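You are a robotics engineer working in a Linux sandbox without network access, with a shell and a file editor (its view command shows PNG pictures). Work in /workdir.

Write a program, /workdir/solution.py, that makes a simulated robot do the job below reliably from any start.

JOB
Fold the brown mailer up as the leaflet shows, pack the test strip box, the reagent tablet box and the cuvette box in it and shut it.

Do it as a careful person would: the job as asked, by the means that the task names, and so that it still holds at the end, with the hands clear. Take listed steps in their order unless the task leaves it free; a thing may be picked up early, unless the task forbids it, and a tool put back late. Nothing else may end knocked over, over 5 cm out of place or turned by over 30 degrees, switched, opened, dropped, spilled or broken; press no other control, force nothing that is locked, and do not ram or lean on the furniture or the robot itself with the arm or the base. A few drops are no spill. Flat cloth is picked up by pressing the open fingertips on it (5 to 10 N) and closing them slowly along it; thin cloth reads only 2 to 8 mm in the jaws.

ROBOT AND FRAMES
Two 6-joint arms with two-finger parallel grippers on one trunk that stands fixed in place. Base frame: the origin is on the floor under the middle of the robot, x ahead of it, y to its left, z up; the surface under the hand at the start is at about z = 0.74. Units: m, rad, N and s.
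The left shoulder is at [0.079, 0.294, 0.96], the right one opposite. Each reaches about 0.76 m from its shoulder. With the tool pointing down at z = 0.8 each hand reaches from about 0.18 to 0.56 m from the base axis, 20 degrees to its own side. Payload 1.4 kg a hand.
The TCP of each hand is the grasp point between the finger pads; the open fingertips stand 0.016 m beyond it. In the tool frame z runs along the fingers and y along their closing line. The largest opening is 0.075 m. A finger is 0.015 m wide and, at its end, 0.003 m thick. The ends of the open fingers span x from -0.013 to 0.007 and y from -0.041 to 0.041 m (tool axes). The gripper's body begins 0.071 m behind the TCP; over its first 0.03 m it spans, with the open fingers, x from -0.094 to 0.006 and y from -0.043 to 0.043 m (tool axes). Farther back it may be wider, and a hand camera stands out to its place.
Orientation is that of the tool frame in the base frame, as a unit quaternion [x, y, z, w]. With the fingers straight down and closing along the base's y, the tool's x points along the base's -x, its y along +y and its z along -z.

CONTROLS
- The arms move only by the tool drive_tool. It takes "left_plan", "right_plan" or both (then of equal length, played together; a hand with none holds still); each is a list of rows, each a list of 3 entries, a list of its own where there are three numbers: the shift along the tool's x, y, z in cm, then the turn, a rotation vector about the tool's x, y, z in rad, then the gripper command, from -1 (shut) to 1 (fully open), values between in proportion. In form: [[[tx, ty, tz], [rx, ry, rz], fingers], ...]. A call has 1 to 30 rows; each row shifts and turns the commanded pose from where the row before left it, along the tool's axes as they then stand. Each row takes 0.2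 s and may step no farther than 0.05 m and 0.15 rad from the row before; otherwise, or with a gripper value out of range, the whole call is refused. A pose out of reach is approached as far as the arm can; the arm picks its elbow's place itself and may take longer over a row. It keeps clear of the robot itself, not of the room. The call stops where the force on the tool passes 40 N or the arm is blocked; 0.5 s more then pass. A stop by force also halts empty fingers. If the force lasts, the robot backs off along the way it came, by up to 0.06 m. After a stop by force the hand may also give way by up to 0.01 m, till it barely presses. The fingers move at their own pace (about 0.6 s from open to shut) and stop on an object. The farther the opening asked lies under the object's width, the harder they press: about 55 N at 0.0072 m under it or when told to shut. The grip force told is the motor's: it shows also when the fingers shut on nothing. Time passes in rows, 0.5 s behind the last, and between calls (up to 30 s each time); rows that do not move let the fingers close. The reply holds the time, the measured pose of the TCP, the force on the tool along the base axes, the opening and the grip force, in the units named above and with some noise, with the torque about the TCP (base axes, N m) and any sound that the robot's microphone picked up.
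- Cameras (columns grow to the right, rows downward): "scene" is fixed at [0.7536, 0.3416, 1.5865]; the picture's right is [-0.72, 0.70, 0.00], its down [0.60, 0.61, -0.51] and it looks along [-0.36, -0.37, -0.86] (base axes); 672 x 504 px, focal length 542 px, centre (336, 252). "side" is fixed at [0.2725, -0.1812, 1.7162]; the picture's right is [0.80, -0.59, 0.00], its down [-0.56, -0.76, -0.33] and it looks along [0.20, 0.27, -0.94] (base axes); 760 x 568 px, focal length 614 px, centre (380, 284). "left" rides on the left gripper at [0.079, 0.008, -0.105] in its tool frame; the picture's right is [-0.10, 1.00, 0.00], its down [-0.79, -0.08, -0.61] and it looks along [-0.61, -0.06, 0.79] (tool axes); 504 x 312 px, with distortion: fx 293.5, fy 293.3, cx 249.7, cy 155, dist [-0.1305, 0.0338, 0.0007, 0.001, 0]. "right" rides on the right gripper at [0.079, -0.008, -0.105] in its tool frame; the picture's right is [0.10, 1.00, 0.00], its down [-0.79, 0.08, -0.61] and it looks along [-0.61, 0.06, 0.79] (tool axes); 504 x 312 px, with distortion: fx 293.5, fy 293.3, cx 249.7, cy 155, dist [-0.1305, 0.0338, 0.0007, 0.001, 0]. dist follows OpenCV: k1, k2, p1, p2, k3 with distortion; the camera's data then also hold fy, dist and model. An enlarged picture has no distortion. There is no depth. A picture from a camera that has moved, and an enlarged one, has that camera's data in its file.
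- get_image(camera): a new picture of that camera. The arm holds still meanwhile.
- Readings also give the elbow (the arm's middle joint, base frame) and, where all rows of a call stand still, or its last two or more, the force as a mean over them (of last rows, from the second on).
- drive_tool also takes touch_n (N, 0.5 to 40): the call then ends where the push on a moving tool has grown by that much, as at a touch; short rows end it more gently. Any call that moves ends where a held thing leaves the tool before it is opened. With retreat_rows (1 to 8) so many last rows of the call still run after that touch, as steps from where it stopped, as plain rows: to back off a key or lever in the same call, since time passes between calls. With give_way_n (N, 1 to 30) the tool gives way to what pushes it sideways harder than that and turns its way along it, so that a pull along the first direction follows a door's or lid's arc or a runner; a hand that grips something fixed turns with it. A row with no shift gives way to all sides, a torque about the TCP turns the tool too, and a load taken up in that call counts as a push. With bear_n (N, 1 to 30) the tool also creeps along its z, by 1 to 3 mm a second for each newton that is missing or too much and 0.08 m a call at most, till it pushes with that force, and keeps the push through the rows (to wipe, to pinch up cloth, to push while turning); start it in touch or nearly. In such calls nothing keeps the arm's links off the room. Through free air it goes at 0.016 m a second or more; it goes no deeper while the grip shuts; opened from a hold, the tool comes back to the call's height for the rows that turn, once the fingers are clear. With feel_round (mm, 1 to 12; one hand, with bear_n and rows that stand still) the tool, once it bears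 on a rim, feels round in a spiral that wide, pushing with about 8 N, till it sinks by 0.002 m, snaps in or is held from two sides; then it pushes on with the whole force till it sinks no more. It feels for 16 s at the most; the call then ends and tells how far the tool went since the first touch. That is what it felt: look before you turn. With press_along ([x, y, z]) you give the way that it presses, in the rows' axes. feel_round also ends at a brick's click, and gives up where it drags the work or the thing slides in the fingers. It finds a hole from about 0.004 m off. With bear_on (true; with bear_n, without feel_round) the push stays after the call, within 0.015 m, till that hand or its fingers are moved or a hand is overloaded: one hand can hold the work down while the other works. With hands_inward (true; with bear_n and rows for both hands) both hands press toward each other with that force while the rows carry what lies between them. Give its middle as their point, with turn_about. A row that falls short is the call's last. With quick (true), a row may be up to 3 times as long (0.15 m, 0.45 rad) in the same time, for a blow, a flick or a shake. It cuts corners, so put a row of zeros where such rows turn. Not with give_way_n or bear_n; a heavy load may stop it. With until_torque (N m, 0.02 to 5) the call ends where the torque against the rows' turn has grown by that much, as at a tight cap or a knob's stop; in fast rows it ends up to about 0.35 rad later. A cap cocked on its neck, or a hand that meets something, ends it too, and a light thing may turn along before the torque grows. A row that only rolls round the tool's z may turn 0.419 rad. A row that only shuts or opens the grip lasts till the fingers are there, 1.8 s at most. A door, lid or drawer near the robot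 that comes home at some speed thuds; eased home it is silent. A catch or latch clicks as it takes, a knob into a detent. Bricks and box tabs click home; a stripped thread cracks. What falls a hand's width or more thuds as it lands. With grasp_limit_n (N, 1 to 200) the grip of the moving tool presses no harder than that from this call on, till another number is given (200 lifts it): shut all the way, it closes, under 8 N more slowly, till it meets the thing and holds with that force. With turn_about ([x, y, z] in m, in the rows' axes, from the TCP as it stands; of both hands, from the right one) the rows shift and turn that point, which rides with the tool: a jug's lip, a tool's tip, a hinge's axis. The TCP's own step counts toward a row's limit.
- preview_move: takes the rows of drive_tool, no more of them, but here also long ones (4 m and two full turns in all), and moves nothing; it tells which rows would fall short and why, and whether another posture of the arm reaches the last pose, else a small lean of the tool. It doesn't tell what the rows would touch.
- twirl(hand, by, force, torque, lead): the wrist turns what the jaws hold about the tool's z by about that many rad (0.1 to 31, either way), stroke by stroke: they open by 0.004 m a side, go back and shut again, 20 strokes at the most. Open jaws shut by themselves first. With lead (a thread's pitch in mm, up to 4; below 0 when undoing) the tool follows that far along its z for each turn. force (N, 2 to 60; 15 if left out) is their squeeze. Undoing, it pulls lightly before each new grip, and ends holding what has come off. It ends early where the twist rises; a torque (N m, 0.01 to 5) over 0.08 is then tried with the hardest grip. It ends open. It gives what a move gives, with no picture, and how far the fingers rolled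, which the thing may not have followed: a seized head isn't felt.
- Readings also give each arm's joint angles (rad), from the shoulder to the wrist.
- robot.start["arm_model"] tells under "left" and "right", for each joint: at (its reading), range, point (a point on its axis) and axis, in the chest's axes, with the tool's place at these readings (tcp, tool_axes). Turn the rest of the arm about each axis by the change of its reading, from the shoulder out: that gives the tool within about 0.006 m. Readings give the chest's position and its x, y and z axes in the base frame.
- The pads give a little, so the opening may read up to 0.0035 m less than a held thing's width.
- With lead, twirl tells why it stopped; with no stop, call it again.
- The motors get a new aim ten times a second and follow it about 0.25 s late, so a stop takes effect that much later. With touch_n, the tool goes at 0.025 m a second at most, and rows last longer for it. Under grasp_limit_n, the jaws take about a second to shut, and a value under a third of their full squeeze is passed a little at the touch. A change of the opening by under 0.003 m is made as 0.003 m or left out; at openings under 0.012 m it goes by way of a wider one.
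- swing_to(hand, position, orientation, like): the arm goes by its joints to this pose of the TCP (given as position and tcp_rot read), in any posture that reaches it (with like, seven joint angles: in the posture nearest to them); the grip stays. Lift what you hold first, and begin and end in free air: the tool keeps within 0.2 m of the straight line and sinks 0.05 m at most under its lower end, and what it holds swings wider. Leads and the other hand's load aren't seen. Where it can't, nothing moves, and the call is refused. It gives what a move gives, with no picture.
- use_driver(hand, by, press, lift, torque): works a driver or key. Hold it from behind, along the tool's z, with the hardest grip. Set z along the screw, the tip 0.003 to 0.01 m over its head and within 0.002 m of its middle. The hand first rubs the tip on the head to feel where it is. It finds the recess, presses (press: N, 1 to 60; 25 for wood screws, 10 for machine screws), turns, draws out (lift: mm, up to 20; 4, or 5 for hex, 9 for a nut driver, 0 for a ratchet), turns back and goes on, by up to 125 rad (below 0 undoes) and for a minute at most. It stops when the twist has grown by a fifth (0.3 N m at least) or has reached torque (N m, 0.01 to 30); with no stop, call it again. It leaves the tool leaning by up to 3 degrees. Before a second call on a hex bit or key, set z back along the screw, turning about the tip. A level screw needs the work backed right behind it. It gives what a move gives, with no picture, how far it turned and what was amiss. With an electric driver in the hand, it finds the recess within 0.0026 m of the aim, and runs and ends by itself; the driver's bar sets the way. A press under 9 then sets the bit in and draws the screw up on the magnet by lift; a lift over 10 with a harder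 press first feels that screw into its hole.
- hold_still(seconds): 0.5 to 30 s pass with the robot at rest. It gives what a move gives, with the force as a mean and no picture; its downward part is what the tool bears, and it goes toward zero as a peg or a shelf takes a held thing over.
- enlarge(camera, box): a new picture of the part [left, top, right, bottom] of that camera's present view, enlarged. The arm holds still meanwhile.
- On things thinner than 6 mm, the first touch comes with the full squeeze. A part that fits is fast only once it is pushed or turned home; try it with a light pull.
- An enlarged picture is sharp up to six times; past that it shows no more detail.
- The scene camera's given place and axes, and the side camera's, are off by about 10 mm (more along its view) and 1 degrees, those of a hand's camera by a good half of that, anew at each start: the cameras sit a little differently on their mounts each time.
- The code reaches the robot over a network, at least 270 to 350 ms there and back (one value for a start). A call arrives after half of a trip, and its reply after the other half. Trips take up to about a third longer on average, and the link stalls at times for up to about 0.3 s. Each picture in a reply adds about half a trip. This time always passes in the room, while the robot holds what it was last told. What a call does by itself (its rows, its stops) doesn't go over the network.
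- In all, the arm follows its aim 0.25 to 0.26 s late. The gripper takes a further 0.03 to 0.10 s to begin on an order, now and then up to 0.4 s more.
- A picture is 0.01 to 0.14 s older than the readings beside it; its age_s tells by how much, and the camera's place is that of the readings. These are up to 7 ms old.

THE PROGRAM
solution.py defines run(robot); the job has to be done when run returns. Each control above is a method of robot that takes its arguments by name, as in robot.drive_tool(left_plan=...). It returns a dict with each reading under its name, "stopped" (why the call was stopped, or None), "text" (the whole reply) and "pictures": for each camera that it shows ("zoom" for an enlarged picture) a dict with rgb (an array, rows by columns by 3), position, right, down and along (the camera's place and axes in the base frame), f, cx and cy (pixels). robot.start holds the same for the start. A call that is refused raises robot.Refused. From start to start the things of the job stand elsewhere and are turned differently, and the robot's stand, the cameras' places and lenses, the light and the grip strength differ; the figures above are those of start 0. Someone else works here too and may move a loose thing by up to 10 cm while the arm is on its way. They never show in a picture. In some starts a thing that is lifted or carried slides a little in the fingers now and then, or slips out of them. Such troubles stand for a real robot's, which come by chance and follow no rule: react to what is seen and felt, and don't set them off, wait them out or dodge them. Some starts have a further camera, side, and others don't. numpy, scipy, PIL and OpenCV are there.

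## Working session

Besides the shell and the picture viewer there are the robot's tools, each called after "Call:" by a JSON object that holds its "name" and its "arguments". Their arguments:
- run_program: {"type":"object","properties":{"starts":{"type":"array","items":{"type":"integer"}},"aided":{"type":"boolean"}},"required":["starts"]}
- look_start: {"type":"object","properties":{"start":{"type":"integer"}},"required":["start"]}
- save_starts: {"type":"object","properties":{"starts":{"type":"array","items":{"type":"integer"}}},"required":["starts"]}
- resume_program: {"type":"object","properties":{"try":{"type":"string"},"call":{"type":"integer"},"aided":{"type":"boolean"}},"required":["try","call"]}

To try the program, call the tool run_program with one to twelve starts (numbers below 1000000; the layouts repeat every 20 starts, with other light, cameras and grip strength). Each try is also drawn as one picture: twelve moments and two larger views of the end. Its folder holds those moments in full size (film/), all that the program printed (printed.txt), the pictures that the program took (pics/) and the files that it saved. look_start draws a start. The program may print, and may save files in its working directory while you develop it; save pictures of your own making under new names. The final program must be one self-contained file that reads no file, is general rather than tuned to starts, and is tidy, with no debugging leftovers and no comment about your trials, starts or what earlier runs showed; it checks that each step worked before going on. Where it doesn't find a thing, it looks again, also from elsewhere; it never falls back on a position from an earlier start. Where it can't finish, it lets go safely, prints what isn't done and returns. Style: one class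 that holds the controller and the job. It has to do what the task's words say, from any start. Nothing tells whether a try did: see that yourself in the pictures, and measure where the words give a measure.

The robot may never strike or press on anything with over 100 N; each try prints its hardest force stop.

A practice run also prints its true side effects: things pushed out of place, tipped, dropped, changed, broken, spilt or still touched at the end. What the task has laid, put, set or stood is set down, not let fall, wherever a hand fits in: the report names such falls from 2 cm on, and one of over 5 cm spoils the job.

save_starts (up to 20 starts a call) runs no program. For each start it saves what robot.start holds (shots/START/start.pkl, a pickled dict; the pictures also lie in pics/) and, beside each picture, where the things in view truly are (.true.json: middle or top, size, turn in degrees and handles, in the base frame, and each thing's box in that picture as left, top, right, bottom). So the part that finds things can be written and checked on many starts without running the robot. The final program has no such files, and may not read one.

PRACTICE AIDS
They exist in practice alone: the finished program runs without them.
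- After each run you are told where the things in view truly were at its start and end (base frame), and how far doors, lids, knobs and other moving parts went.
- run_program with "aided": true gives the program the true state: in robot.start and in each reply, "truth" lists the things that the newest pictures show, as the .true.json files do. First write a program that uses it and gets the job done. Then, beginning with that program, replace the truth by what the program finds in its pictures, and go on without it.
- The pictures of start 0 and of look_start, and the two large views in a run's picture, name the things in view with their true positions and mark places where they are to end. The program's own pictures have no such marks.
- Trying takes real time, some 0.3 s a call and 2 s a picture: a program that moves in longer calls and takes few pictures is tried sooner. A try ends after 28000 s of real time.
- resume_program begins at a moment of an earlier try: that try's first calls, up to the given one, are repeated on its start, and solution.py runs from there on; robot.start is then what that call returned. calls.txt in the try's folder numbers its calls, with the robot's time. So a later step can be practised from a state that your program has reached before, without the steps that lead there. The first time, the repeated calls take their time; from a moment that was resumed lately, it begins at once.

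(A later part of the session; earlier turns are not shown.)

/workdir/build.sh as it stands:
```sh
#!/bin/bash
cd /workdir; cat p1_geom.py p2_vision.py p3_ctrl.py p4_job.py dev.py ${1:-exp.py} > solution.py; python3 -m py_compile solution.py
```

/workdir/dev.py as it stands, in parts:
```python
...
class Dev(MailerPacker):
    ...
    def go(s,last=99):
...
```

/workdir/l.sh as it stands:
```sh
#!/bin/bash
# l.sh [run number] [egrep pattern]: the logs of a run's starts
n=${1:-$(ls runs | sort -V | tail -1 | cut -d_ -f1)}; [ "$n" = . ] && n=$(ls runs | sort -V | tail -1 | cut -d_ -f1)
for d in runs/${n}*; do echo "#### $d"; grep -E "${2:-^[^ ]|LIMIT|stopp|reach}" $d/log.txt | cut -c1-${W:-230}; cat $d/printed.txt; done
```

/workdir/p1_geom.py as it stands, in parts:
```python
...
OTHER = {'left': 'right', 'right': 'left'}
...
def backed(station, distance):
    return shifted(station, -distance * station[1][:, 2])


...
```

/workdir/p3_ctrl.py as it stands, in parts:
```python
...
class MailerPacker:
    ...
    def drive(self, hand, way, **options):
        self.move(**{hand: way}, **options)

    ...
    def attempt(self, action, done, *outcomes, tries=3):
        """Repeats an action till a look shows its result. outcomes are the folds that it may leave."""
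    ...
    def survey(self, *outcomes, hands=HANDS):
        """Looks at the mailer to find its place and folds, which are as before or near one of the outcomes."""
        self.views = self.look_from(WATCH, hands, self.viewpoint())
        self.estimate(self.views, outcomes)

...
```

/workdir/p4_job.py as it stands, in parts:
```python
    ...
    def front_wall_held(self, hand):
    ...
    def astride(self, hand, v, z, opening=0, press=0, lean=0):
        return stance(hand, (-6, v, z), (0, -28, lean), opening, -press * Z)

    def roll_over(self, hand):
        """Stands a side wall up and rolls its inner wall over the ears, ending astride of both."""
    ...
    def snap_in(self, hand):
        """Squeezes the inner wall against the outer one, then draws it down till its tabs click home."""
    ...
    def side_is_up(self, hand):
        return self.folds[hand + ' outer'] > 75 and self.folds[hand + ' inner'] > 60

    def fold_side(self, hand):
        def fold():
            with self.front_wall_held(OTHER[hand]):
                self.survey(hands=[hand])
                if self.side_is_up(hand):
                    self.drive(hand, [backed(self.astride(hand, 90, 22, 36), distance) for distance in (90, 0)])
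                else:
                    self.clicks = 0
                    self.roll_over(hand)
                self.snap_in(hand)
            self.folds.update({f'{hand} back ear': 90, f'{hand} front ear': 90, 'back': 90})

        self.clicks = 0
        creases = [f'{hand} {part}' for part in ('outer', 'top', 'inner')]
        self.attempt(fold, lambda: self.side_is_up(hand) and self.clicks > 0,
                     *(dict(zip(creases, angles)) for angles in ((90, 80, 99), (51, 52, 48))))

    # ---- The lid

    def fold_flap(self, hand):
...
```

Call:
{"name": "resume_program", "arguments": {"try": "066_start2", "call": 299, "aided": true}}

```text
start 2: the program ran to its end; ended at 828 s after 131 calls; force stops 0; side effects: none; picture: runs/069_start2/film.png
truly, at the start (base frame, m): brown mailer middle [0.39, 0.005, 0.741], turned -73.0 degrees; test strip box middle [0.538, 0.283, 0.748], turned 91.0 degrees; brown mailer inside top [0.394, 0.006, 0.743], turned -73.0 degrees; reagent tablet box middle [0.669, 0.327, 0.749], turned -153.0 degrees; cuvette box middle [0.362, -0.331, 0.748], turned -63.0 degrees; brown mailer front wall middle [0.31, -0.02, 0.741], turned to -0.0 degrees (shut 90.0, open 0.0); brown mailer right front ear middle [0.346, -0.133, 0.741], turned to -0.0 degrees (shut 90.0, open 0.0); brown mailer left front ear middle [0.276, 0.094, 0.741], turned to -0.0 degrees (shut 90.0, open 0.0); brown mailer right outer wall middle [0.429, -0.118, 0.741], turned to -0.0 degrees (shut 90.0, open 0.0); brown mailer right wall top middle [0.439, -0.151, 0.741], turned to 0.0 degrees (shut 90.0, open 0.0); brown mailer left outer wall middle [0.352, 0.128, 0.741], turned to -0.0 degrees (shut 90.0, open 0.0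); brown mailer right inner wall middle [0.448, -0.183, 0.741], turned to 0.0 degrees (shut 90.0, open 0.0); brown mailer back wall middle [0.471, 0.03, 0.741], turned to -0.0 degrees (shut 90.0, open 0.0); brown mailer left wall top middle [0.342, 0.16, 0.741], turned to 0.0 degrees (shut 90.0, open 0.0); brown mailer right back ear middle [0.505, -0.084, 0.741], turned to 0.0 degrees (shut 90.0, open 0.0); brown mailer left inner wall middle [0.332, 0.192, 0.741], turned to 0.0 degrees (shut 90.0, open 0.0)
truly, at the end (base frame, m): brown mailer middle [0.382, 0.016, 0.741], turned -87.0 degrees; test strip box middle [0.373, 0.435, 0.748], turned 91.0 degrees; brown mailer inside top [0.386, 0.016, 0.743], turned -87.0 degrees; reagent tablet box middle [0.485, 0.433, 0.749], turned 91.0 degrees; cuvette box middle [0.382, -0.428, 0.748], turned -91.0 degrees; brown mailer left lid wing middle [0.425, 0.127, 0.855], turned to 8.0 degrees (shut 90.0, open 0.0); brown mailer right lid wing middle [0.438, -0.091, 0.855], turned to 0.6 degrees (shut 90.0, open 0.0); brown mailer right wall top middle [0.386, -0.079, 0.803], turned to 81.7 degrees (shut 90.0, open 0.0); brown mailer left wall top middle [0.377, 0.111, 0.803], turned to 80.9 degrees (shut 90.0, open 0.0); brown mailer right outer wall middle [0.386, -0.082, 0.772], turned to 89.6 degrees (shut 90.0, open 0.0); brown mailer left outer wall middle [0.377, 0.114, 0.772], turned to 89.6 degrees (shut 90.0, open 0.0); brown mailer right inner wall middle [0.386, -0.075, 0.774], turned to 97.6 degrees (shut 90.0, open 0.0); brown mailer left inner wall middle [0.378, 0.107, 0.774], turned to 98.3 degrees (shut 90.0, open 0.0); brown mailer right back ear middle [0.416, -0.078, 0.771], turned to 89.5 degrees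 (shut 90.0, open 0.0); brown mailer left back ear middle [0.408, 0.112, 0.771], turned to 89.5 degrees (shut 90.0, open 0.0); brown mailer lid middle [0.433, 0.018, 0.855], turned to 4.0 degrees (shut 90.0, open 0.0)
truly, parts that move: brown mailer front wall turns from 90 (shut) to 0 (open) degrees: -0 at the start, -0 to 91.3 on the way, 90.4 at the end; brown mailer right front ear turns from 90 (shut) to 0 (open) degrees: -0 at the start, -0 to 90 on the way, 89.5 at the end; brown mailer left front ear turns from 90 (shut) to 0 (open) degrees: -0 at the start, -0 to 89.6 on the way, 89.5 at the end; brown mailer right outer wall turns from 90 (shut) to 0 (open) degrees: -0 at the start, -0 to 90.4 on the way, 89.6 at the end; brown mailer right wall top turns from 90 (shut) to 0 (open) degrees: 0 at the start, 0 to 98.8 on the way, 81.7 at the end; brown mailer left outer wall turns from 90 (shut) to 0 (open) degrees: -0 at the start, -0 to 90.1 on the way, 89.6 at the end; brown mailer right inner wall turns from 90 (shut) to 0 (open) degrees: 0 at the start, 0 to 110.2 on the way, 97.6 at the end; brown mailer back wall turns from 90 (shut) to 0 (open) degrees: -0 at the start, -0 to 89.5 on the way, 89.5 at the end
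```

```bash
cd /workdir && W=230 ./l.sh 069 . | cut -c1-230
```

```text
#### runs/069_start2
  #300 snap_in:1203 |l [-11  82  22] e[-5.5 -3.9 -0.2] F[ 1 -2  0] g32.3 > front=90 rfe=88 lfe=89 lo=89 back=86 lt=97 rbe=86 li=54 lbe=89 lw=8 lid=4 V=-3
  #301 snap_in:1205 |l [-10  87  23] e[-4.5 -6.3  0.2] F[-2  2 -1] g21.8 > lt=95 li=67
  #302 snap_in:1205 |l [-10  89  24] e[-4.1 -3.9  1. ] F[-2  1  1] g16.6 > lt=81 li=88
  #303 snap_in:1205 |l [-10  90  24] e[-3.8 -2.8  1.3] F[-2  0  0] g12.8 > lt=72 li=102 U=2
  #304 snap_in:1212 |l [-10  92  25] e[-3.7 -1.6  1.5] F[ 1 -2  5] g8.6 > lo=90 lt=68 li=112
  #305 snap_in:1212 |l [-11  93  23] e[-4.7 -1.4  1.3] F[ 0 -1 12] g8.6 > 
  #306 snap_in:1212 |l [-11  93  22] e[-5.4 -0.6  1.9] F[-2  0 21] g9.0 > lt=69
  #307 snap_in:1212 |l [-14  96  18] e[-8.2  2.   0.9] F[-2  0 25] g9.0 > lt=70 li=110
  #308 snap_in:1212 |l [-15  97  15] e[-9.1  2.8  1. ] F[-4  2 30] g9.0 heard: click, click > lt=81 li=100
  #309 snap_in:1213 |l [-8 93 22] e[-2.5 -0.6  5.1] F[-8  1 13] g9.0 > back=87
  #310 snap_in:1214 |l [-8 94 16] e[-1.9 -0.3  2.1] F[0 0 1] g19.8 > li=98
  #311 snap_in:1215 |l [-55  96  98] e[-2.2  1.  -0.8] F[ 0  0 -2] g23.0 > 
  #312 run:1477 |r [ -60 -109   99] e[-1.2 -3.6  0.9] F[ 1  0 -2] g30.4 > 
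  #313 survey:797 |l [-32 160 171] e[-2.1 -0.4  1.3] F[-4  0  0] g74.9 |r [ -30 -161  170] e[ 0.1 -0.8 -0.1] F[-2  0  0] g74.9 > 
  #316 survey:797 |l [  8 170 170] e[-2.2 -0.3  0.3] F[ 1 -1  0] g74.9 |r [  10 -172  169] e[-0.1 -2.1 -0.9] F[2 1 1] g74.9 > 
  #319 survey:797 |l [-43 189 112] e[-2.8 -1.1  2.3] F[-2  1  1] g74.9 |r [ -40 -192  112] e[ 0.  -2.5  1.5] F[-1  0  2] g74.9 > 
S #321 [389.    1.2   2.6] err [ 0.1  1.7 -0.9] front=90 rfe=88(84) lfe=90 lo=90 back=88 lt=81 rbe=86(91) li=98 lbe=90 lw=8(14) lid=4
== 12 roll the right wall: call 321 t 628 real 74
  #322 front_wall_held:1115 |l [-55  57  37] e[-1.6 -0.9  3.6] F[-3  2  2] g35.8 > V=-2
  #323 front_wall_held:1116 |l [-55  58  37] e[-1.6 -0.3  3.1] F[-1  1  0] g2.6 > 
  #324 front_wall_held:1119 |l [-58  60  34] e[-2.7  2.4  0.6] F[-2  1 16] g2.6 > floor=3
  #325 survey:797 |r [ -32 -162  169] e[-1.7 -2.5 -0.9] F[3 0 0] g74.9 > 
  #327 survey:797 |r [  10 -172  170] e[-0.5 -1.9 -0.3] F[-2  0 -2] g74.9 > 
  #329 survey:797 |r [ -40 -194  110] e[-0.  -3.8  0.3] F[0 0 1] g74.9 > 
S #330 [389.9   3.    2.7] err [ 1.   2.6 -0.9] front=90(88) rfe=88(84) lfe=90 lo=90 back=88 lt=81 rbe=86(91) li=98 lbe=90 lw=8(14) lid=4
  #331 roll_over:1190 |l [-54  61  40] e[-1.2 -1.1  2.1] F[0 0 3] g2.6 |r [  -6 -254   13] e[-0.1 -3.7  1.7] F[-1  1  2] g0.0 > floor=7 V=-3
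  #332 roll_over:1194 |r [  -7 -208    9] e[-1.2 -3.2 -0.4] F[ 2 -2 -2] g0.0 > 
  #333 roll_over:1195 |l [-56  60  34] e[-2.5  1.9  0.5] F[-2  2 15] g2.6 > ro=7 rt=4 ri=4 floor=1 V=-1
  #334 roll_over:1196 |r [ -11 -121   80] e[-5.3  0.1  1.6] F[ 2 -2 -2] g60.8 > rfe=89 ro=84 rt=7 ri=6 rbe=89
  #335 roll_over:1198 |r [-12 -86  71] e[-6.3 -0.6 -1.3] F[-2 -2  1] g60.8 > ro=90 rt=32 ri=13
  #336 roll_over:1198 |r [-13 -81  49] e[-6.8 -5.2 -4.8] F[-2 -2  2] g52.8 > rt=90 ri=11
  #337 roll_over:1198 |r [-12 -89  25] e[ -6.4 -10.7  -3.2] F[-2 -2  3] g48.0 > rt=99 ri=47
  #338 roll_over:1198 |r [-11 -89  18] e[ -5.2 -10.3  -2.4] F[0 1 3] g45.1 > ri=52
  #339 bad:1485 |r [ -9 -85  21] e[-3.4  0.5 -1.3] F[-1  2  0] g32.3 > ri=54
  #340 bad:1486 |r [ -9 -90  22] e[-2.7  2.7 -0.9] F[-2  0  1] g23.0 > ro=89 rt=97 ri=64
X let_go Interrupted('on purpose')
  #341 let_go:684 |r [338 -95 111] e[-1.7 -3.  -0.3] F[ 0  0 -1] g56.0 > rfe=88 ro=51 rt=56 ri=32
  #343 let_go:684 |l [328 116 117] e[-1.7 -2.4  1.8] F[ 2 -1 -1] g25.6 > rbe=86 U=-2 V=3
  #345 survey:797 |l [-30 159 170] e[-0.1 -1.   0.1] F[-3  0 -1] g74.9 |r [ -29 -159  169] e[ 1.2  0.5 -0.5] F[-3  0  0] g74.9 > 
  #348 survey:797 |l [  9 170 169] e[-0.8  0.3 -0.8] F[2 0 0] g74.9 |r [   9 -170  169] e[-0.9 -0.4 -0.6] F[-2 -1 -1] g74.9 > 
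  #351 survey:797 |l [-41 190 109] e[-0.7 -0.  -1. ] F[ 2 -2  1] g74.9 |r [ -39 -190  111] e[ 1.  -0.4  1. ] F[-1  0  0] g74.9 > 
S #353 [387.9   8.1   1.8] err [ 0.   1.7 -0.7] front=91 rfe=88(84) lfe=90 ro=50(24) rt=56(61) lo=90 ri=32(44) back=88 lt=81 rbe=86(91) li=98 lbe=90 lw=8(14) lid=4
  #354 front_wall_held:1115 |l [-55  59  34] e[-1.8  0.7  0.8] F[-1  2  2] g35.8 > V=-2
  #355 front_wall_held:1116 |l [-56  59  33] e[-2.2  1.1 -0.2] F[ 1 -1  0] g2.6 > 
  #356 front_wall_held:1119 |l [-58  61  31] e[-3.1  3.4 -2.4] F[ 1 -2 13] g2.6 > floor=3
  #357 survey:797 |r [ -30 -161  169] e[-0.2 -1.3 -1.1] F[3 1 1] g74.9 > 
  #359 survey:797 |r [   9 -170  169] e[-1.4  0.5 -0.8] F[ 3  1 -1] g74.9 > 
  #361 survey:797 |r [ -39 -190  111] e[ 0.5 -0.4  0.6] F[0 1 1] g74.9 > 
S #362 [386.7  10.7   1.5] err [-0.3  4.3 -1.1] front=91(88) rfe=88(84) lfe=90 ro=50(24) rt=56(61) lo=90 ri=32(44) back=88 lt=81 rbe=86(91) li=98 lbe=90 lw=8(14) lid=4(7) floor=3(0)
  #363 roll_over:1193 |r [  -7 -251   10] e[-0.6 -1.  -1.3] F[ 0 -1  2] g0.0 > V=-4
  #364 roll_over:1194 |r [  -7 -206    7] e[-1.4 -1.2 -1.8] F[ 2 -2 -2] g0.0 > 
  #365 roll_over:1195 |l [-55  62  31] e[-1.6  4.  -2.2] F[-1 -1 11] g2.6 > floor=0 V=-2
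  #366 roll_over:1196 |r [  -8 -118   80] e[-1.7  2.8  1.6] F[ 1  0 -2] g61.1 > ro=57
  #367 roll_over:1198 |r [-10 -86  71] e[-4.  0. -2.] F[-1 -1 -1] g61.1 > rfe=89 ro=88 rbe=89
  #368 roll_over:1198 |r [-15 -84  48] e[-8.7 -8.4 -6.1] F[-2 -1  2] g53.1 > ro=81 rt=75 ri=39
  #369 roll_over:1198 |r [-13 -88  25] e[-7.3 -9.5 -3.4] F[-2 -1  2] g48.3 > ro=88 rt=85 ri=61
  #370 roll_over:1198 |r [-13 -89  19] e[ -7.  -10.4  -1.3] F[2 1 3] g45.1 > rt=94 ri=58
  #371 snap_in:1203 |r [-11 -86  21] e[-5.2 -0.5 -0.9] F[0 1 1] g32.3 > rt=95
  #372 snap_in:1205 |r [-10 -91  22] e[-4.3  2.3 -1. ] F[-2 -2  0] g21.1 > ro=89 rt=90 ri=74
  #373 snap_in:1205 |r [ -9 -92  23] e[-3.5  0.7 -0.2] F[ 0 -1 -1] g16.3 > rt=79 ri=91
  #374 snap_in:1205 |r [ -9 -94  23] e[-3.1 -1.  -0.3] F[-1  1  2] g12.5 > rt=72 ri=103
  #375 snap_in:1212 |r [ -9 -96  23] e[-2.6 -1.9 -0.2] F[-2  0  2] g9.0 > rt=70 ri=110
  #376 snap_in:1212 |r [-11 -95  21] e[-4.6 -1.4 -0.6] F[ 1  0 13] g9.0 > 
  #377 snap_in:1212 |r [-11 -96  20] e[-5.3 -2.2  0.2] F[-3 -2 22] g9.0 > 
  #378 snap_in:1212 |r [-13 -98  16] e[-7.  -4.3 -1.1] F[-3 -2 26] g9.0 > rt=74 ri=106
  #379 snap_in:1212 |r [ -15 -100   13] e[-9.  -5.9 -1.1] F[-7 -3 32] g9.0 heard: click, click > rt=81 ri=100
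  #380 snap_in:1213 |r [ -8 -97  20] e[-2.3 -2.9  4.9] F[-9 -4 19] g9.0 > 
  #381 snap_in:1214 |r [ -8 -96  15] e[-2.  -2.   0.8] F[-1  0  2] g19.8 > ri=98
  #382 snap_in:1215 |r [-54 -96  98] e[-0.8 -0.6 -0. ] F[ 2  2 -1] g23.0 > 
  #383 front_wall_held:1123 |l [-60 105  96] e[-0.6  0.3 -2.1] F[ 0 -1 -3] g30.4 > 
  #384 survey:797 |l [-30 161 169] e[-0.5  0.6 -0.9] F[-1  0 -1] g74.6 |r [ -30 -160  171] e[-0.1 -0.1  1.1] F[-2  0 -1] g74.9 > 
  #387 survey:797 |l [  9 171 169] e[-1.1  0.7 -0.7] F[ 2 -1 -1] g74.6 |r [   8 -170  169] e[-1.6  0.2 -0.7] F[1 0 0] g74.9 > 
  #390 survey:797 |l [-40 190 110] e[-0.2  0.3  0.3] F[-4  0  0] g74.6 |r [ -41 -190  110] e[-0.8 -0.5 -0.2] F[4 1 0] g74.9 > 
S #392 [387.1  10.8   1.8] err [ 0.2  1.4 -0.7] front=91 rfe=90 lfe=90 ro=90 rt=81(43) lo=90 ri=98(48) back=88 lt=81 rbe=90 li=98 lbe=90 lw=8(14) lid=4(8)
  #393 front_wall_held:1115 |l [-56  57  34] e[-2.1 -0.6  0.9] F[-2  2  2] g35.8 > back=89 V=-1
  #394 front_wall_held:1116 |l [-56  58  33] e[-2.1 -0.1 -0.2] F[-2  0  0] g2.6 > U=-2
  #395 front_wall_held:1119 |l [-58  60  32] e[-2.9  2.1 -2. ] F[ 2 -2 12] g2.6 > floor=2
  #396 survey:797 |r [ -30 -161  170] e[-0.1 -0.9 -0.1] F[-5 -1 -1] g74.9 > 
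  #398 survey:797 |r [   9 -170  170] e[-1.3  0.3  0.1] F[-2 -1  0] g74.9 > 
  #400 survey:797 |r [ -40 -190  111] e[-0.4  0.2  0.6] F[0 1 2] g74.9 > 
S #401 [385.   12.2   1.5] err [ 0.1  2.8 -1. ] front=90(87) rfe=90 lfe=90 ro=90 rt=81(43) lo=90 ri=98(48) back=89 lt=81 rbe=90 li=98 lbe=90 lw=8(14) lid=4(7)
  #402 roll_over:1193 |r [  -5 -250   12] e[ 1.5 -0.4  0.6] F[-3  2  3] g0.0 > V=-3
  #403 roll_over:1194 |r [  -7 -205   10] e[-0.6  0.1  0.6] F[ 2 -2 -4] g0.0 > 
  #404 roll_over:1195 |l [-56  61  31] e[-2.3  2.5 -2. ] F[ 2 -2 12] g2.6 > floor=0 V=-1
  #405 roll_over:1196 |r [ -10 -119   80] e[-4.   1.5  2.3] F[ 0 -1 -1] g61.1 > 
  #406 roll_over:1198 |r [-14 -85  71] e[-8.2  1.  -2.1] F[-1  0 -2] g61.1 > 
  #407 roll_over:1198 |r [-17 -84  47] e[-11.3  -8.   -6.8] F[-3 -2  1] g53.1 > 
  #408 roll_over:1198 |r [-17 -92  23] e[-10.8 -13.9  -4.6] F[-1 -3  0] g48.0 > 
  #409 roll_over:1198 |r [-14 -92  17] e[ -8.2 -12.5  -2.5] F[0 0 1] g45.1 > 
  #410 snap_in:1203 |r [ -8 -86  22] e[-2.4  0.5 -0.2] F[ 1  0 -1] g32.0 > 
  #411 snap_in:1205 |r [ -7 -94  23] e[-1.4 -1.   0.2] F[3 3 0] g9.3 > 
  #412 snap_in:1212 |r [ -7 -95  23] e[-1.3 -0.8 -0.3] F[2 2 0] g9.0 > 
  #413 snap_in:1212 |r [ -8 -95  21] e[-2.2 -1.2 -0.7] F[1 1 8] g9.3 > 
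  #414 snap_in:1212 |r [ -9 -95  20] e[-3.4 -1.5 -0.3] F[-3 -2 17] g9.3 > 
  #415 snap_in:1212 |r [-10 -96  17] e[-4.3 -2.5 -0.1] F[-3 -1 25] g9.3 > 
  #416 snap_in:1212 |r [-11 -97  13] e[-5.4 -3.4 -0.6] F[-2 -1 25] g9.3 > 
  #417 snap_in:1212 |r [-11 -97  10] e[-4.8 -3.1 -0.8] F[-3 -1 25] g9.3 > 
  #418 snap_in:1213 |r [ -6 -95  14] e[-0.2 -0.7  1.7] F[-3 -3  3] g9.0 > 
  #419 snap_in:1214 |r [ -6 -94  14] e[-0.2  0.2  0.5] F[0 0 0] g20.2 > 
  #420 snap_in:1215 |r [-54 -95  96] e[-0.9  0.1 -2.3] F[ 2  2 -2] g23.0 > 
  #421 front_wall_held:1123 |l [-58 108  96] e[ 0.6  2.6 -1.6] F[-4  0 -1] g30.4 > U=-2
  #422 survey:797 |l [-30 161 171] e[-0.2  0.8  0.7] F[-2  0  0] g74.6 |r [ -30 -160  171] e[-0.3 -0.1  0.8] F[0 0 0] g74.9 > 
  #425 survey:797 |l [  9 171 169] e[-1.4  0.7 -0.6] F[-2  2 -2] g74.6 |r [   9 -170  170] e[-1.2 -0.2 -0.4] F[2 1 2] g74.9 > 
  #428 survey:797 |l [-41 192 111] e[-0.6  1.7  1.3] F[0 0 1] g74.6 |r [ -41 -190  111] e[-0.5 -0.5  0.7] F[1 0 0] g74.9 > 
S #430 [382.8  12.5   1.5] err [-0.1  1.1 -1.1] front=90 rfe=90 lfe=90 ro=90 rt=82(44) lo=90 ri=98(48) back=90 lt=81 rbe=90 li=98 lbe=90 lw=8(14) lid=4(7)
X FAILED roll the right wall Trouble('on purpose')
```

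```bash
cd /workdir && python - <<'E'
s=open('p4_job.py').read()
s=s.replace("""        return self.folds[hand + ' outer'] > 75 and self.folds[hand + ' inner'] > 60
""","""        return self.folds[hand + ' outer'] > 75  # by itself it would spring half open
""")
old=s[s.index("    def fold_side(self, hand):"):s.index("    # ---- The lid")]
new='''    def fold_side(self, hand):
        def fold():
            with self.front_wall_held(OTHER[hand]):
                self.survey(hands=[hand])
                if self.side_is_up(hand):
                    self.drive(hand, [backed(self.astride(hand, 90, 22, 36), distance) for distance in (90, 0)])
                else:
                    self.clicks = 0
                    self.roll_over(hand)
                self.snap_in(hand)
            self.folds.update({f'{hand} back ear': 90, f'{hand} front ear': 90, 'back': 90})

        self.clicks = 0
        locked, sprung = ({f'{hand} {part}': angle for part, angle in zip(('outer', 'top', 'inner'), angles)}
                          for angles in ((90, 80, 99), (51, 54, 40)))
        self.attempt(fold, lambda: self.side_is_up(hand) and self.clicks > 0, locked, sprung)
        self.folds.update(locked)

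'''
s=s.replace(old,new)
open('p4_job.py','w').write(s)
E
cat > exp.py <<'E'
def run(robot):
    Dev(robot).go()
E
./build.sh
```

```text
(no output)
```

Call:
{"name": "run_program", "arguments": {"starts": [19,2,10,8], "aided": true}}

```text
start 19: the program ran to its end; ended at 905 s after 493 calls; force stops 0; side effects: none; picture: runs/070_start19/film.png
truly, at the start (base frame, m): brown mailer middle [0.284, -0.007, 0.741], turned -101.0 degrees; test strip box middle [0.465, 0.225, 0.748], turned 109.0 degrees; brown mailer inside top [0.288, -0.008, 0.743], turned -101.0 degrees; reagent tablet box middle [0.216, 0.263, 0.749], turned -5.0 degrees; cuvette box middle [0.356, -0.413, 0.748], turned -119.0 degrees; brown mailer right outer wall middle [0.259, -0.134, 0.741], turned to -0.0 degrees (shut 90.0, open 0.0); brown mailer right wall top middle [0.252, -0.167, 0.741], turned to 0.0 degrees (shut 90.0, open 0.0); brown mailer right front ear middle [0.18, -0.108, 0.741], turned to -0.0 degrees (shut 90.0, open 0.0); brown mailer right back ear middle [0.343, -0.14, 0.741], turned to 0.0 degrees (shut 90.0, open 0.0); brown mailer front wall middle [0.202, 0.009, 0.741], turned to 0.0 degrees (shut 90.0, open 0.0); brown mailer right inner wall middle [0.246, -0.2, 0.741], turned to 0.0 degrees (shut 90.0, open 0.0); brown mailer back wall middle [0.367, -0.024, 0.741], turned to -0.0 degrees (shut 90.0, open 0.0); brown mailer left wall top middle [0.316, 0.152, 0.741], turned to 0.0 degrees (shut 90.0, open 0.0); brown mailer left inner wall middle [0.323, 0.185, 0.741], turned to 0.0 degrees (shut 90.0, open 0.0); brown mailer left outer wall middle [0.31, 0.119, 0.741], turned to -0.0 degrees (shut 90.0, open 0.0); brown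 mailer left front ear middle [0.226, 0.125, 0.741], turned to -0.0 degrees (shut 90.0, open 0.0)
truly, at the end (base frame, m): brown mailer middle [0.394, 0.006, 0.741], turned -91.0 degrees; test strip box middle [0.398, 0.063, 0.751], turned 87.0 degrees; brown mailer inside top [0.398, 0.006, 0.743], turned -91.0 degrees; reagent tablet box middle [0.395, 0.007, 0.752], turned -92.0 degrees; cuvette box middle [0.397, -0.05, 0.751], turned -92.0 degrees; brown mailer right wall top middle [0.392, -0.089, 0.803], turned to 81.8 degrees (shut 90.0, open 0.0); brown mailer right lid wing middle [0.445, -0.104, 0.855], turned to 0.5 degrees (shut 90.0, open 0.0); brown mailer left lid wing middle [0.446, 0.115, 0.855], turned to 8.1 degrees (shut 90.0, open 0.0); brown mailer left wall top middle [0.395, 0.101, 0.803], turned to 81.0 degrees (shut 90.0, open 0.0); brown mailer right front ear middle [0.362, -0.088, 0.771], turned to 89.5 degrees (shut 90.0, open 0.0); brown mailer right outer wall middle [0.392, -0.092, 0.772], turned to 89.6 degrees (shut 90.0, open 0.0); brown mailer left front ear middle [0.365, 0.102, 0.771], turned to 89.5 degrees (shut 90.0, open 0.0); brown mailer left outer wall middle [0.395, 0.105, 0.772], turned to 89.6 degrees (shut 90.0, open 0.0); brown mailer right inner wall middle [0.392, -0.085, 0.773], turned to 97.4 degrees (shut 90.0, open 0.0); brown mailer left inner wall middle [0.395, 0.098, 0.774], turned to 98.2 degrees (shut 90.0, open 0.0); brown mailer right back ear middle [0.423, -0.089, 0.771], turned to 89.5 degrees (shut 90.0, open 0.0)
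truly, parts that move: brown mailer right outer wall turns from 90 (shut) to 0 (open) degrees: -0 at the start, -0.1 to 90.4 on the way, 89.6 at the end; brown mailer right wall top turns from 90 (shut) to 0 (open) degrees: 0 at the start, 0 to 98 on the way, 81.8 at the end; brown mailer right front ear turns from 90 (shut) to 0 (open) degrees: -0 at the start, -26.3 to 145.8 on the way, 89.5 at the end; brown mailer right back ear turns from 90 (shut) to 0 (open) degrees: 0 at the start, -27.8 to 147.3 on the way, 89.5 at the end; brown mailer front wall turns from 90 (shut) to 0 (open) degrees: 0 at the start, 0 to 145.9 on the way, 90.2 at the end; brown mailer right inner wall turns from 90 (shut) to 0 (open) degrees: 0 at the start, 0 to 110.3 on the way, 97.4 at the end; brown mailer back wall turns from 90 (shut) to 0 (open) degrees: -0 at the start, -0 to 148.1 on the way, 89.8 at the end; brown mailer left wall top turns from 90 (shut) to 0 (open) degrees: 0 at the start, 0 to 95.6 on the way, 81 at the end

start 2: the program ran to its end; ended at 1080 s after 545 calls; force stops 0; side effects: none; picture: runs/070_start2/film.png
truly, at the start (base frame, m): brown mailer middle [0.39, 0.005, 0.741], turned -73.0 degrees; test strip box middle [0.538, 0.283, 0.748], turned 91.0 degrees; brown mailer inside top [0.394, 0.006, 0.743], turned -73.0 degrees; reagent tablet box middle [0.669, 0.327, 0.749], turned -153.0 degrees; cuvette box middle [0.362, -0.331, 0.748], turned -63.0 degrees; brown mailer front wall middle [0.31, -0.02, 0.741], turned to -0.0 degrees (shut 90.0, open 0.0); brown mailer right front ear middle [0.346, -0.133, 0.741], turned to -0.0 degrees (shut 90.0, open 0.0); brown mailer left front ear middle [0.276, 0.094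, 0.741], turned to -0.0 degrees (shut 90.0, open 0.0); brown mailer right outer wall middle [0.429, -0.118, 0.741], turned to -0.0 degrees (shut 90.0, open 0.0); brown mailer right wall top middle [0.439, -0.151, 0.741], turned to 0.0 degrees (shut 90.0, open 0.0); brown mailer left outer wall middle [0.352, 0.128, 0.741], turned to -0.0 degrees (shut 90.0, open 0.0); brown mailer right inner wall middle [0.448, -0.183, 0.741], turned to 0.0 degrees (shut 90.0, open 0.0); brown mailer back wall middle [0.471, 0.03, 0.741], turned to -0.0 degrees (shut 90.0, open 0.0); brown mailer left wall top middle [0.342, 0.16, 0.741], turned to 0.0 degrees (shut 90.0, open 0.0); brown mailer right back ear middle [0.505, -0.084, 0.741], turned to 0.0 degrees (shut 90.0, open 0.0); brown mailer left inner wall middle [0.332, 0.192, 0.741], turned to 0.0 degrees (shut 90.0, open 0.0)
truly, at the end (base frame, m): brown mailer middle [0.373, -0.014, 0.741], turned -73.0 degrees; test strip box middle [0.362, 0.048, 0.751], turned 104.0 degrees; brown mailer inside top [0.377, -0.012, 0.743], turned -73.0 degrees; reagent tablet box middle [0.378, -0.01, 0.752], turned 107.0 degrees; cuvette box middle [0.388, -0.07, 0.751], turned -70.0 degrees; brown mailer right lid wing middle [0.394, -0.099, 0.814], turned to 88.2 degrees (shut 90.0, open 0.0); brown mailer right wall top middle [0.4, -0.105, 0.803], turned to 81.3 degrees (shut 90.0, open 0.0); brown mailer left wall top middle [0.346, 0.078, 0.803], turned to 81.0 degrees (shut 90.0, open 0.0); brown mailer left lid wing middle [0.345, 0.068, 0.814], turned to 90.9 degrees (shut 90.0, open 0.0); brown mailer right outer wall middle [0.401, -0.108, 0.772], turned to 89.6 degrees (shut 90.0, open 0.0); brown mailer left outer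 wall middle [0.345, 0.081, 0.772], turned to 89.6 degrees (shut 90.0, open 0.0); brown mailer right inner wall middle [0.399, -0.101, 0.774], turned to 98.0 degrees (shut 90.0, open 0.0); brown mailer left inner wall middle [0.347, 0.074, 0.774], turned to 98.2 degrees (shut 90.0, open 0.0); brown mailer left front ear middle [0.317, 0.069, 0.77], turned to 89.5 degrees (shut 90.0, open 0.0); brown mailer left back ear middle [0.374, 0.086, 0.77], turned to 89.5 degrees (shut 90.0, open 0.0); brown mailer right back ear middle [0.428, -0.096, 0.77], turned to 89.5 degrees (shut 90.0, open 0.0)
truly, parts that move: brown mailer front wall turns from 90 (shut) to 0 (open) degrees: -0 at the start, -0 to 146.2 on the way, 90.9 at the end; brown mailer right front ear turns from 90 (shut) to 0 (open) degrees: -0 at the start, -27.1 to 153.9 on the way, 89.5 at the end; brown mailer left front ear turns from 90 (shut) to 0 (open) degrees: -0 at the start, -27.1 to 151.3 on the way, 89.5 at the end; brown mailer right outer wall turns from 90 (shut) to 0 (open) degrees: -0 at the start, -0.1 to 90.4 on the way, 89.6 at the end; brown mailer right wall top turns from 90 (shut) to 0 (open) degrees: 0 at the start, 0 to 99.2 on the way, 81.3 at the end; brown mailer left outer wall turns from 90 (shut) to 0 (open) degrees: -0 at the start, -0.1 to 90.4 on the way, 89.6 at the end; brown mailer right inner wall turns from 90 (shut) to 0 (open) degrees: 0 at the start, 0 to 107.8 on the way, 98 at the end; brown mailer back wall turns from 90 (shut) to 0 (open) degrees: -0 at the start, -0 to 147.3 on the way, 91.3 at the end

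start 10: the program ran to its end; ended at 1006 s after 517 calls; force stops 0; side effects: none; picture: runs/070_start10/film.png
truly, at the start (base frame, m): brown mailer middle [0.353, 0.018, 0.741], turned -55.0 degrees; test strip box middle [0.402, 0.495, 0.748], turned 142.0 degrees; brown mailer inside top [0.356, 0.02, 0.743], turned -55.0 degrees; reagent tablet box middle [0.535, 0.368, 0.749], turned -17.0 degrees; cuvette box middle [0.565, -0.22, 0.748], turned -134.0 degrees; brown mailer right front ear middle [0.352, -0.127, 0.741], turned to -0.0 degrees (shut 90.0, open 0.0); brown mailer front wall middle [0.284, -0.03, 0.741], turned to 0.0 degrees (shut 90.0, open 0.0); brown mailer right outer wall middle [0.426, -0.088, 0.741], turned to -0.0 degrees (shut 90.0, open 0.0); brown mailer right wall top middle [0.446, -0.116, 0.741], turned to 0.0 degrees (shut 90.0, open 0.0); brown mailer left back ear middle [0.354, 0.163, 0.741], turned to 0.0 degrees (shut 90.0, open 0.0); brown mailer right inner wall middle [0.465, -0.143, 0.741], turned to 0.0 degrees (shut 90.0, open 0.0); brown mailer left inner wall middle [0.241, 0.179, 0.741], turned to 0.0 degrees (shut 90.0, open 0.0); brown mailer left wall top middle [0.26, 0.152, 0.741], turned to 0.0 degrees (shut 90.0, open 0.0); brown mailer left lid wing middle [0.428, 0.203, 0.741], turned to 0.0 degrees (shut 90.0, open 0.0); brown mailer left outer wall middle [0.279, 0.124, 0.741], turned to -0.0 degrees (shut 90.0, open 0.0); brown mailer right back ear middle [0.489, -0.032, 0.741], turned to 0.0 degrees (shut 90.0, open 0.0)
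truly, at the end (base frame, m): brown mailer middle [0.397, 0.012, 0.741], turned -89.0 degrees; test strip box middle [0.404, 0.069, 0.751], turned 90.0 degrees; brown mailer inside top [0.401, 0.012, 0.743], turned -89.0 degrees; reagent tablet box middle [0.406, 0.015, 0.752], turned 91.0 degrees; cuvette box middle [0.396, -0.042, 0.751], turned -89.0 degrees; brown mailer left lid wing middle [0.446, 0.122, 0.855], turned to 9.1 degrees (shut 90.0, open 0.0); brown mailer left wall top middle [0.396, 0.107, 0.803], turned to 81.3 degrees (shut 90.0, open 0.0); brown mailer right wall top middle [0.399, -0.083, 0.803], turned to 80.7 degrees (shut 90.0, open 0.0); brown mailer right lid wing middle [0.43, -0.076, 0.855], turned to 86.1 degrees (shut 90.0, open 0.0); brown mailer left front ear middle [0.366, 0.107, 0.77], turned to 89.5 degrees (shut 90.0, open 0.0); brown mailer right front ear middle [0.369, -0.083, 0.77], turned to 89.5 degrees (shut 90.0, open 0.0); brown mailer left outer wall middle [0.396, 0.111, 0.772], turned to 89.6 degrees (shut 90.0, open 0.0); brown mailer right outer wall middle [0.399, -0.086, 0.772], turned to 89.6 degrees (shut 90.0, open 0.0); brown mailer left inner wall middle [0.396, 0.104, 0.774], turned to 97.9 degrees (shut 90.0, open 0.0); brown mailer right inner wall middle [0.399, -0.079, 0.774], turned to 98.6 degrees (shut 90.0, open 0.0); brown mailer left back ear middle [0.426, 0.108, 0.771], turned to 89.5 degrees (shut 90.0, open 0.0)
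truly, parts that move: brown mailer right front ear turns from 90 (shut) to 0 (open) degrees: -0 at the start, -27.9 to 155.2 on the way, 89.5 at the end; brown mailer front wall turns from 90 (shut) to 0 (open) degrees: 0 at the start, 0 to 146.4 on the way, 90.4 at the end; brown mailer right outer wall turns from 90 (shut) to 0 (open) degrees: -0 at the start, -0.1 to 90.4 on the way, 89.6 at the end; brown mailer right wall top turns from 90 (shut) to 0 (open) degrees: 0 at the start, 0 to 98 on the way, 80.7 at the end; brown mailer left back ear turns from 90 (shut) to 0 (open) degrees: 0 at the start, -11.6 to 144.8 on the way, 89.5 at the end; brown mailer right inner wall turns from 90 (shut) to 0 (open) degrees: 0 at the start, 0 to 105.6 on the way, 98.6 at the end; brown mailer left inner wall turns from 90 (shut) to 0 (open) degrees: 0 at the start, 0 to 110.3 on the way, 97.9 at the end; brown mailer left wall top turns from 90 (shut) to 0 (open) degrees: 0 at the start, 0 to 94.3 on the way, 81.3 at the end

start 8: the program ran to its end; ended at 102 s after 66 calls; force stops 0; side effects: none; picture: runs/070_start8/film.png
truly, at the start (base frame, m): brown mailer middle [0.304, 0.031, 0.741], turned -95.0 degrees; test strip box middle [0.247, 0.391, 0.748], turned -85.0 degrees; brown mailer inside top [0.308, 0.031, 0.743], turned -95.0 degrees; reagent tablet box middle [0.548, 0.32, 0.749], turned 169.0 degrees; cuvette box middle [0.213, -0.333, 0.748], turned 149.0 degrees; brown mailer left inner wall middle [0.322, 0.226, 0.741], turned to 0.0 degrees (shut 90.0, open 0.0); brown mailer left wall top middle [0.319, 0.193, 0.741], turned to 0.0 degrees (shut 90.0, open 0.0); brown mailer left outer wall middle [0.316, 0.159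, 0.741], turned to -0.0 degrees (shut 90.0, open 0.0); brown mailer right outer wall middle [0.293, -0.098, 0.741], turned to -0.0 degrees (shut 90.0, open 0.0); brown mailer right front ear middle [0.211, -0.08, 0.741], turned to -0.0 degrees (shut 90.0, open 0.0); brown mailer front wall middle [0.221, 0.038, 0.741], turned to 0.0 degrees (shut 90.0, open 0.0); brown mailer left back ear middle [0.398, 0.142, 0.741], turned to 0.0 degrees (shut 90.0, open 0.0); brown mailer right wall top middle [0.29, -0.131, 0.741], turned to 0.0 degrees (shut 90.0, open 0.0); brown mailer left front ear middle [0.232, 0.156, 0.741], turned to -0.0 degrees (shut 90.0, open 0.0); brown mailer right back ear middle [0.377, -0.095, 0.741], turned to 0.0 degrees (shut 90.0, open 0.0); brown mailer right inner wall middle [0.287, -0.164, 0.741], turned to 0.0 degrees (shut 90.0, open 0.0)
truly, at the end (base frame, m): brown mailer middle [0.304, 0.031, 0.741], turned -95.0 degrees; test strip box middle [0.38, 0.427, 0.748], turned -90.0 degrees; brown mailer inside top [0.308, 0.031, 0.743], turned -95.0 degrees; reagent tablet box middle [0.489, 0.428, 0.749], turned -91.0 degrees; cuvette box middle [0.213, -0.333, 0.748], turned 149.0 degrees; brown mailer right inner wall middle [0.287, -0.164, 0.741], turned to 0.0 degrees (shut 90.0, open 0.0); brown mailer right wall top middle [0.29, -0.131, 0.741], turned to 0.0 degrees (shut 90.0, open 0.0); brown mailer right outer wall middle [0.293, -0.098, 0.741], turned to -0.0 degrees (shut 90.0, open 0.0); brown mailer right front ear middle [0.211, -0.08, 0.741], turned to -0.0 degrees (shut 90.0, open 0.0); marker pen middle [0.735, 0.4, 0.749], turned -70.0 degrees; brown mailer right back ear middle [0.377, -0.095, 0.741], turned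 to 0.0 degrees (shut 90.0, open 0.0); brown mailer left inner wall middle [0.322, 0.226, 0.741], turned to 0.0 degrees (shut 90.0, open 0.0); brown mailer left wall top middle [0.319, 0.193, 0.741], turned to 0.0 degrees (shut 90.0, open 0.0); brown mailer left back ear middle [0.398, 0.142, 0.741], turned to 0.0 degrees (shut 90.0, open 0.0); brown mailer left lid wing middle [0.481, 0.125, 0.741], turned to 0.0 degrees (shut 90.0, open 0.0); brown mailer right lid wing middle [0.462, -0.093, 0.741], turned to 0.0 degrees (shut 90.0, open 0.0)
truly, parts that move: brown mailer left inner wall turns from 90 (shut) to 0 (open) degrees: 0 at the start, 0 to 0 on the way, 0 at the end; brown mailer left wall top turns from 90 (shut) to 0 (open) degrees: 0 at the start, 0 to 0 on the way, 0 at the end; brown mailer left outer wall turns from 90 (shut) to 0 (open) degrees: -0 at the start, -0 to -0 on the way, -0 at the end; brown mailer right outer wall turns from 90 (shut) to 0 (open) degrees: -0 at the start, -0 to -0 on the way, -0 at the end; brown mailer right front ear turns from 90 (shut) to 0 (open) degrees: -0 at the start, -0 to -0 on the way, -0 at the end; brown mailer front wall turns from 90 (shut) to 0 (open) degrees: 0 at the start, 0 to 0 on the way, 0 at the end; brown mailer left back ear turns from 90 (shut) to 0 (open) degrees: 0 at the start, 0 to 0 on the way, 0 at the end; brown mailer right wall top turns from 90 (shut) to 0 (open) degrees: 0 at the start, 0 to 0 on the way, 0 at the end
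```

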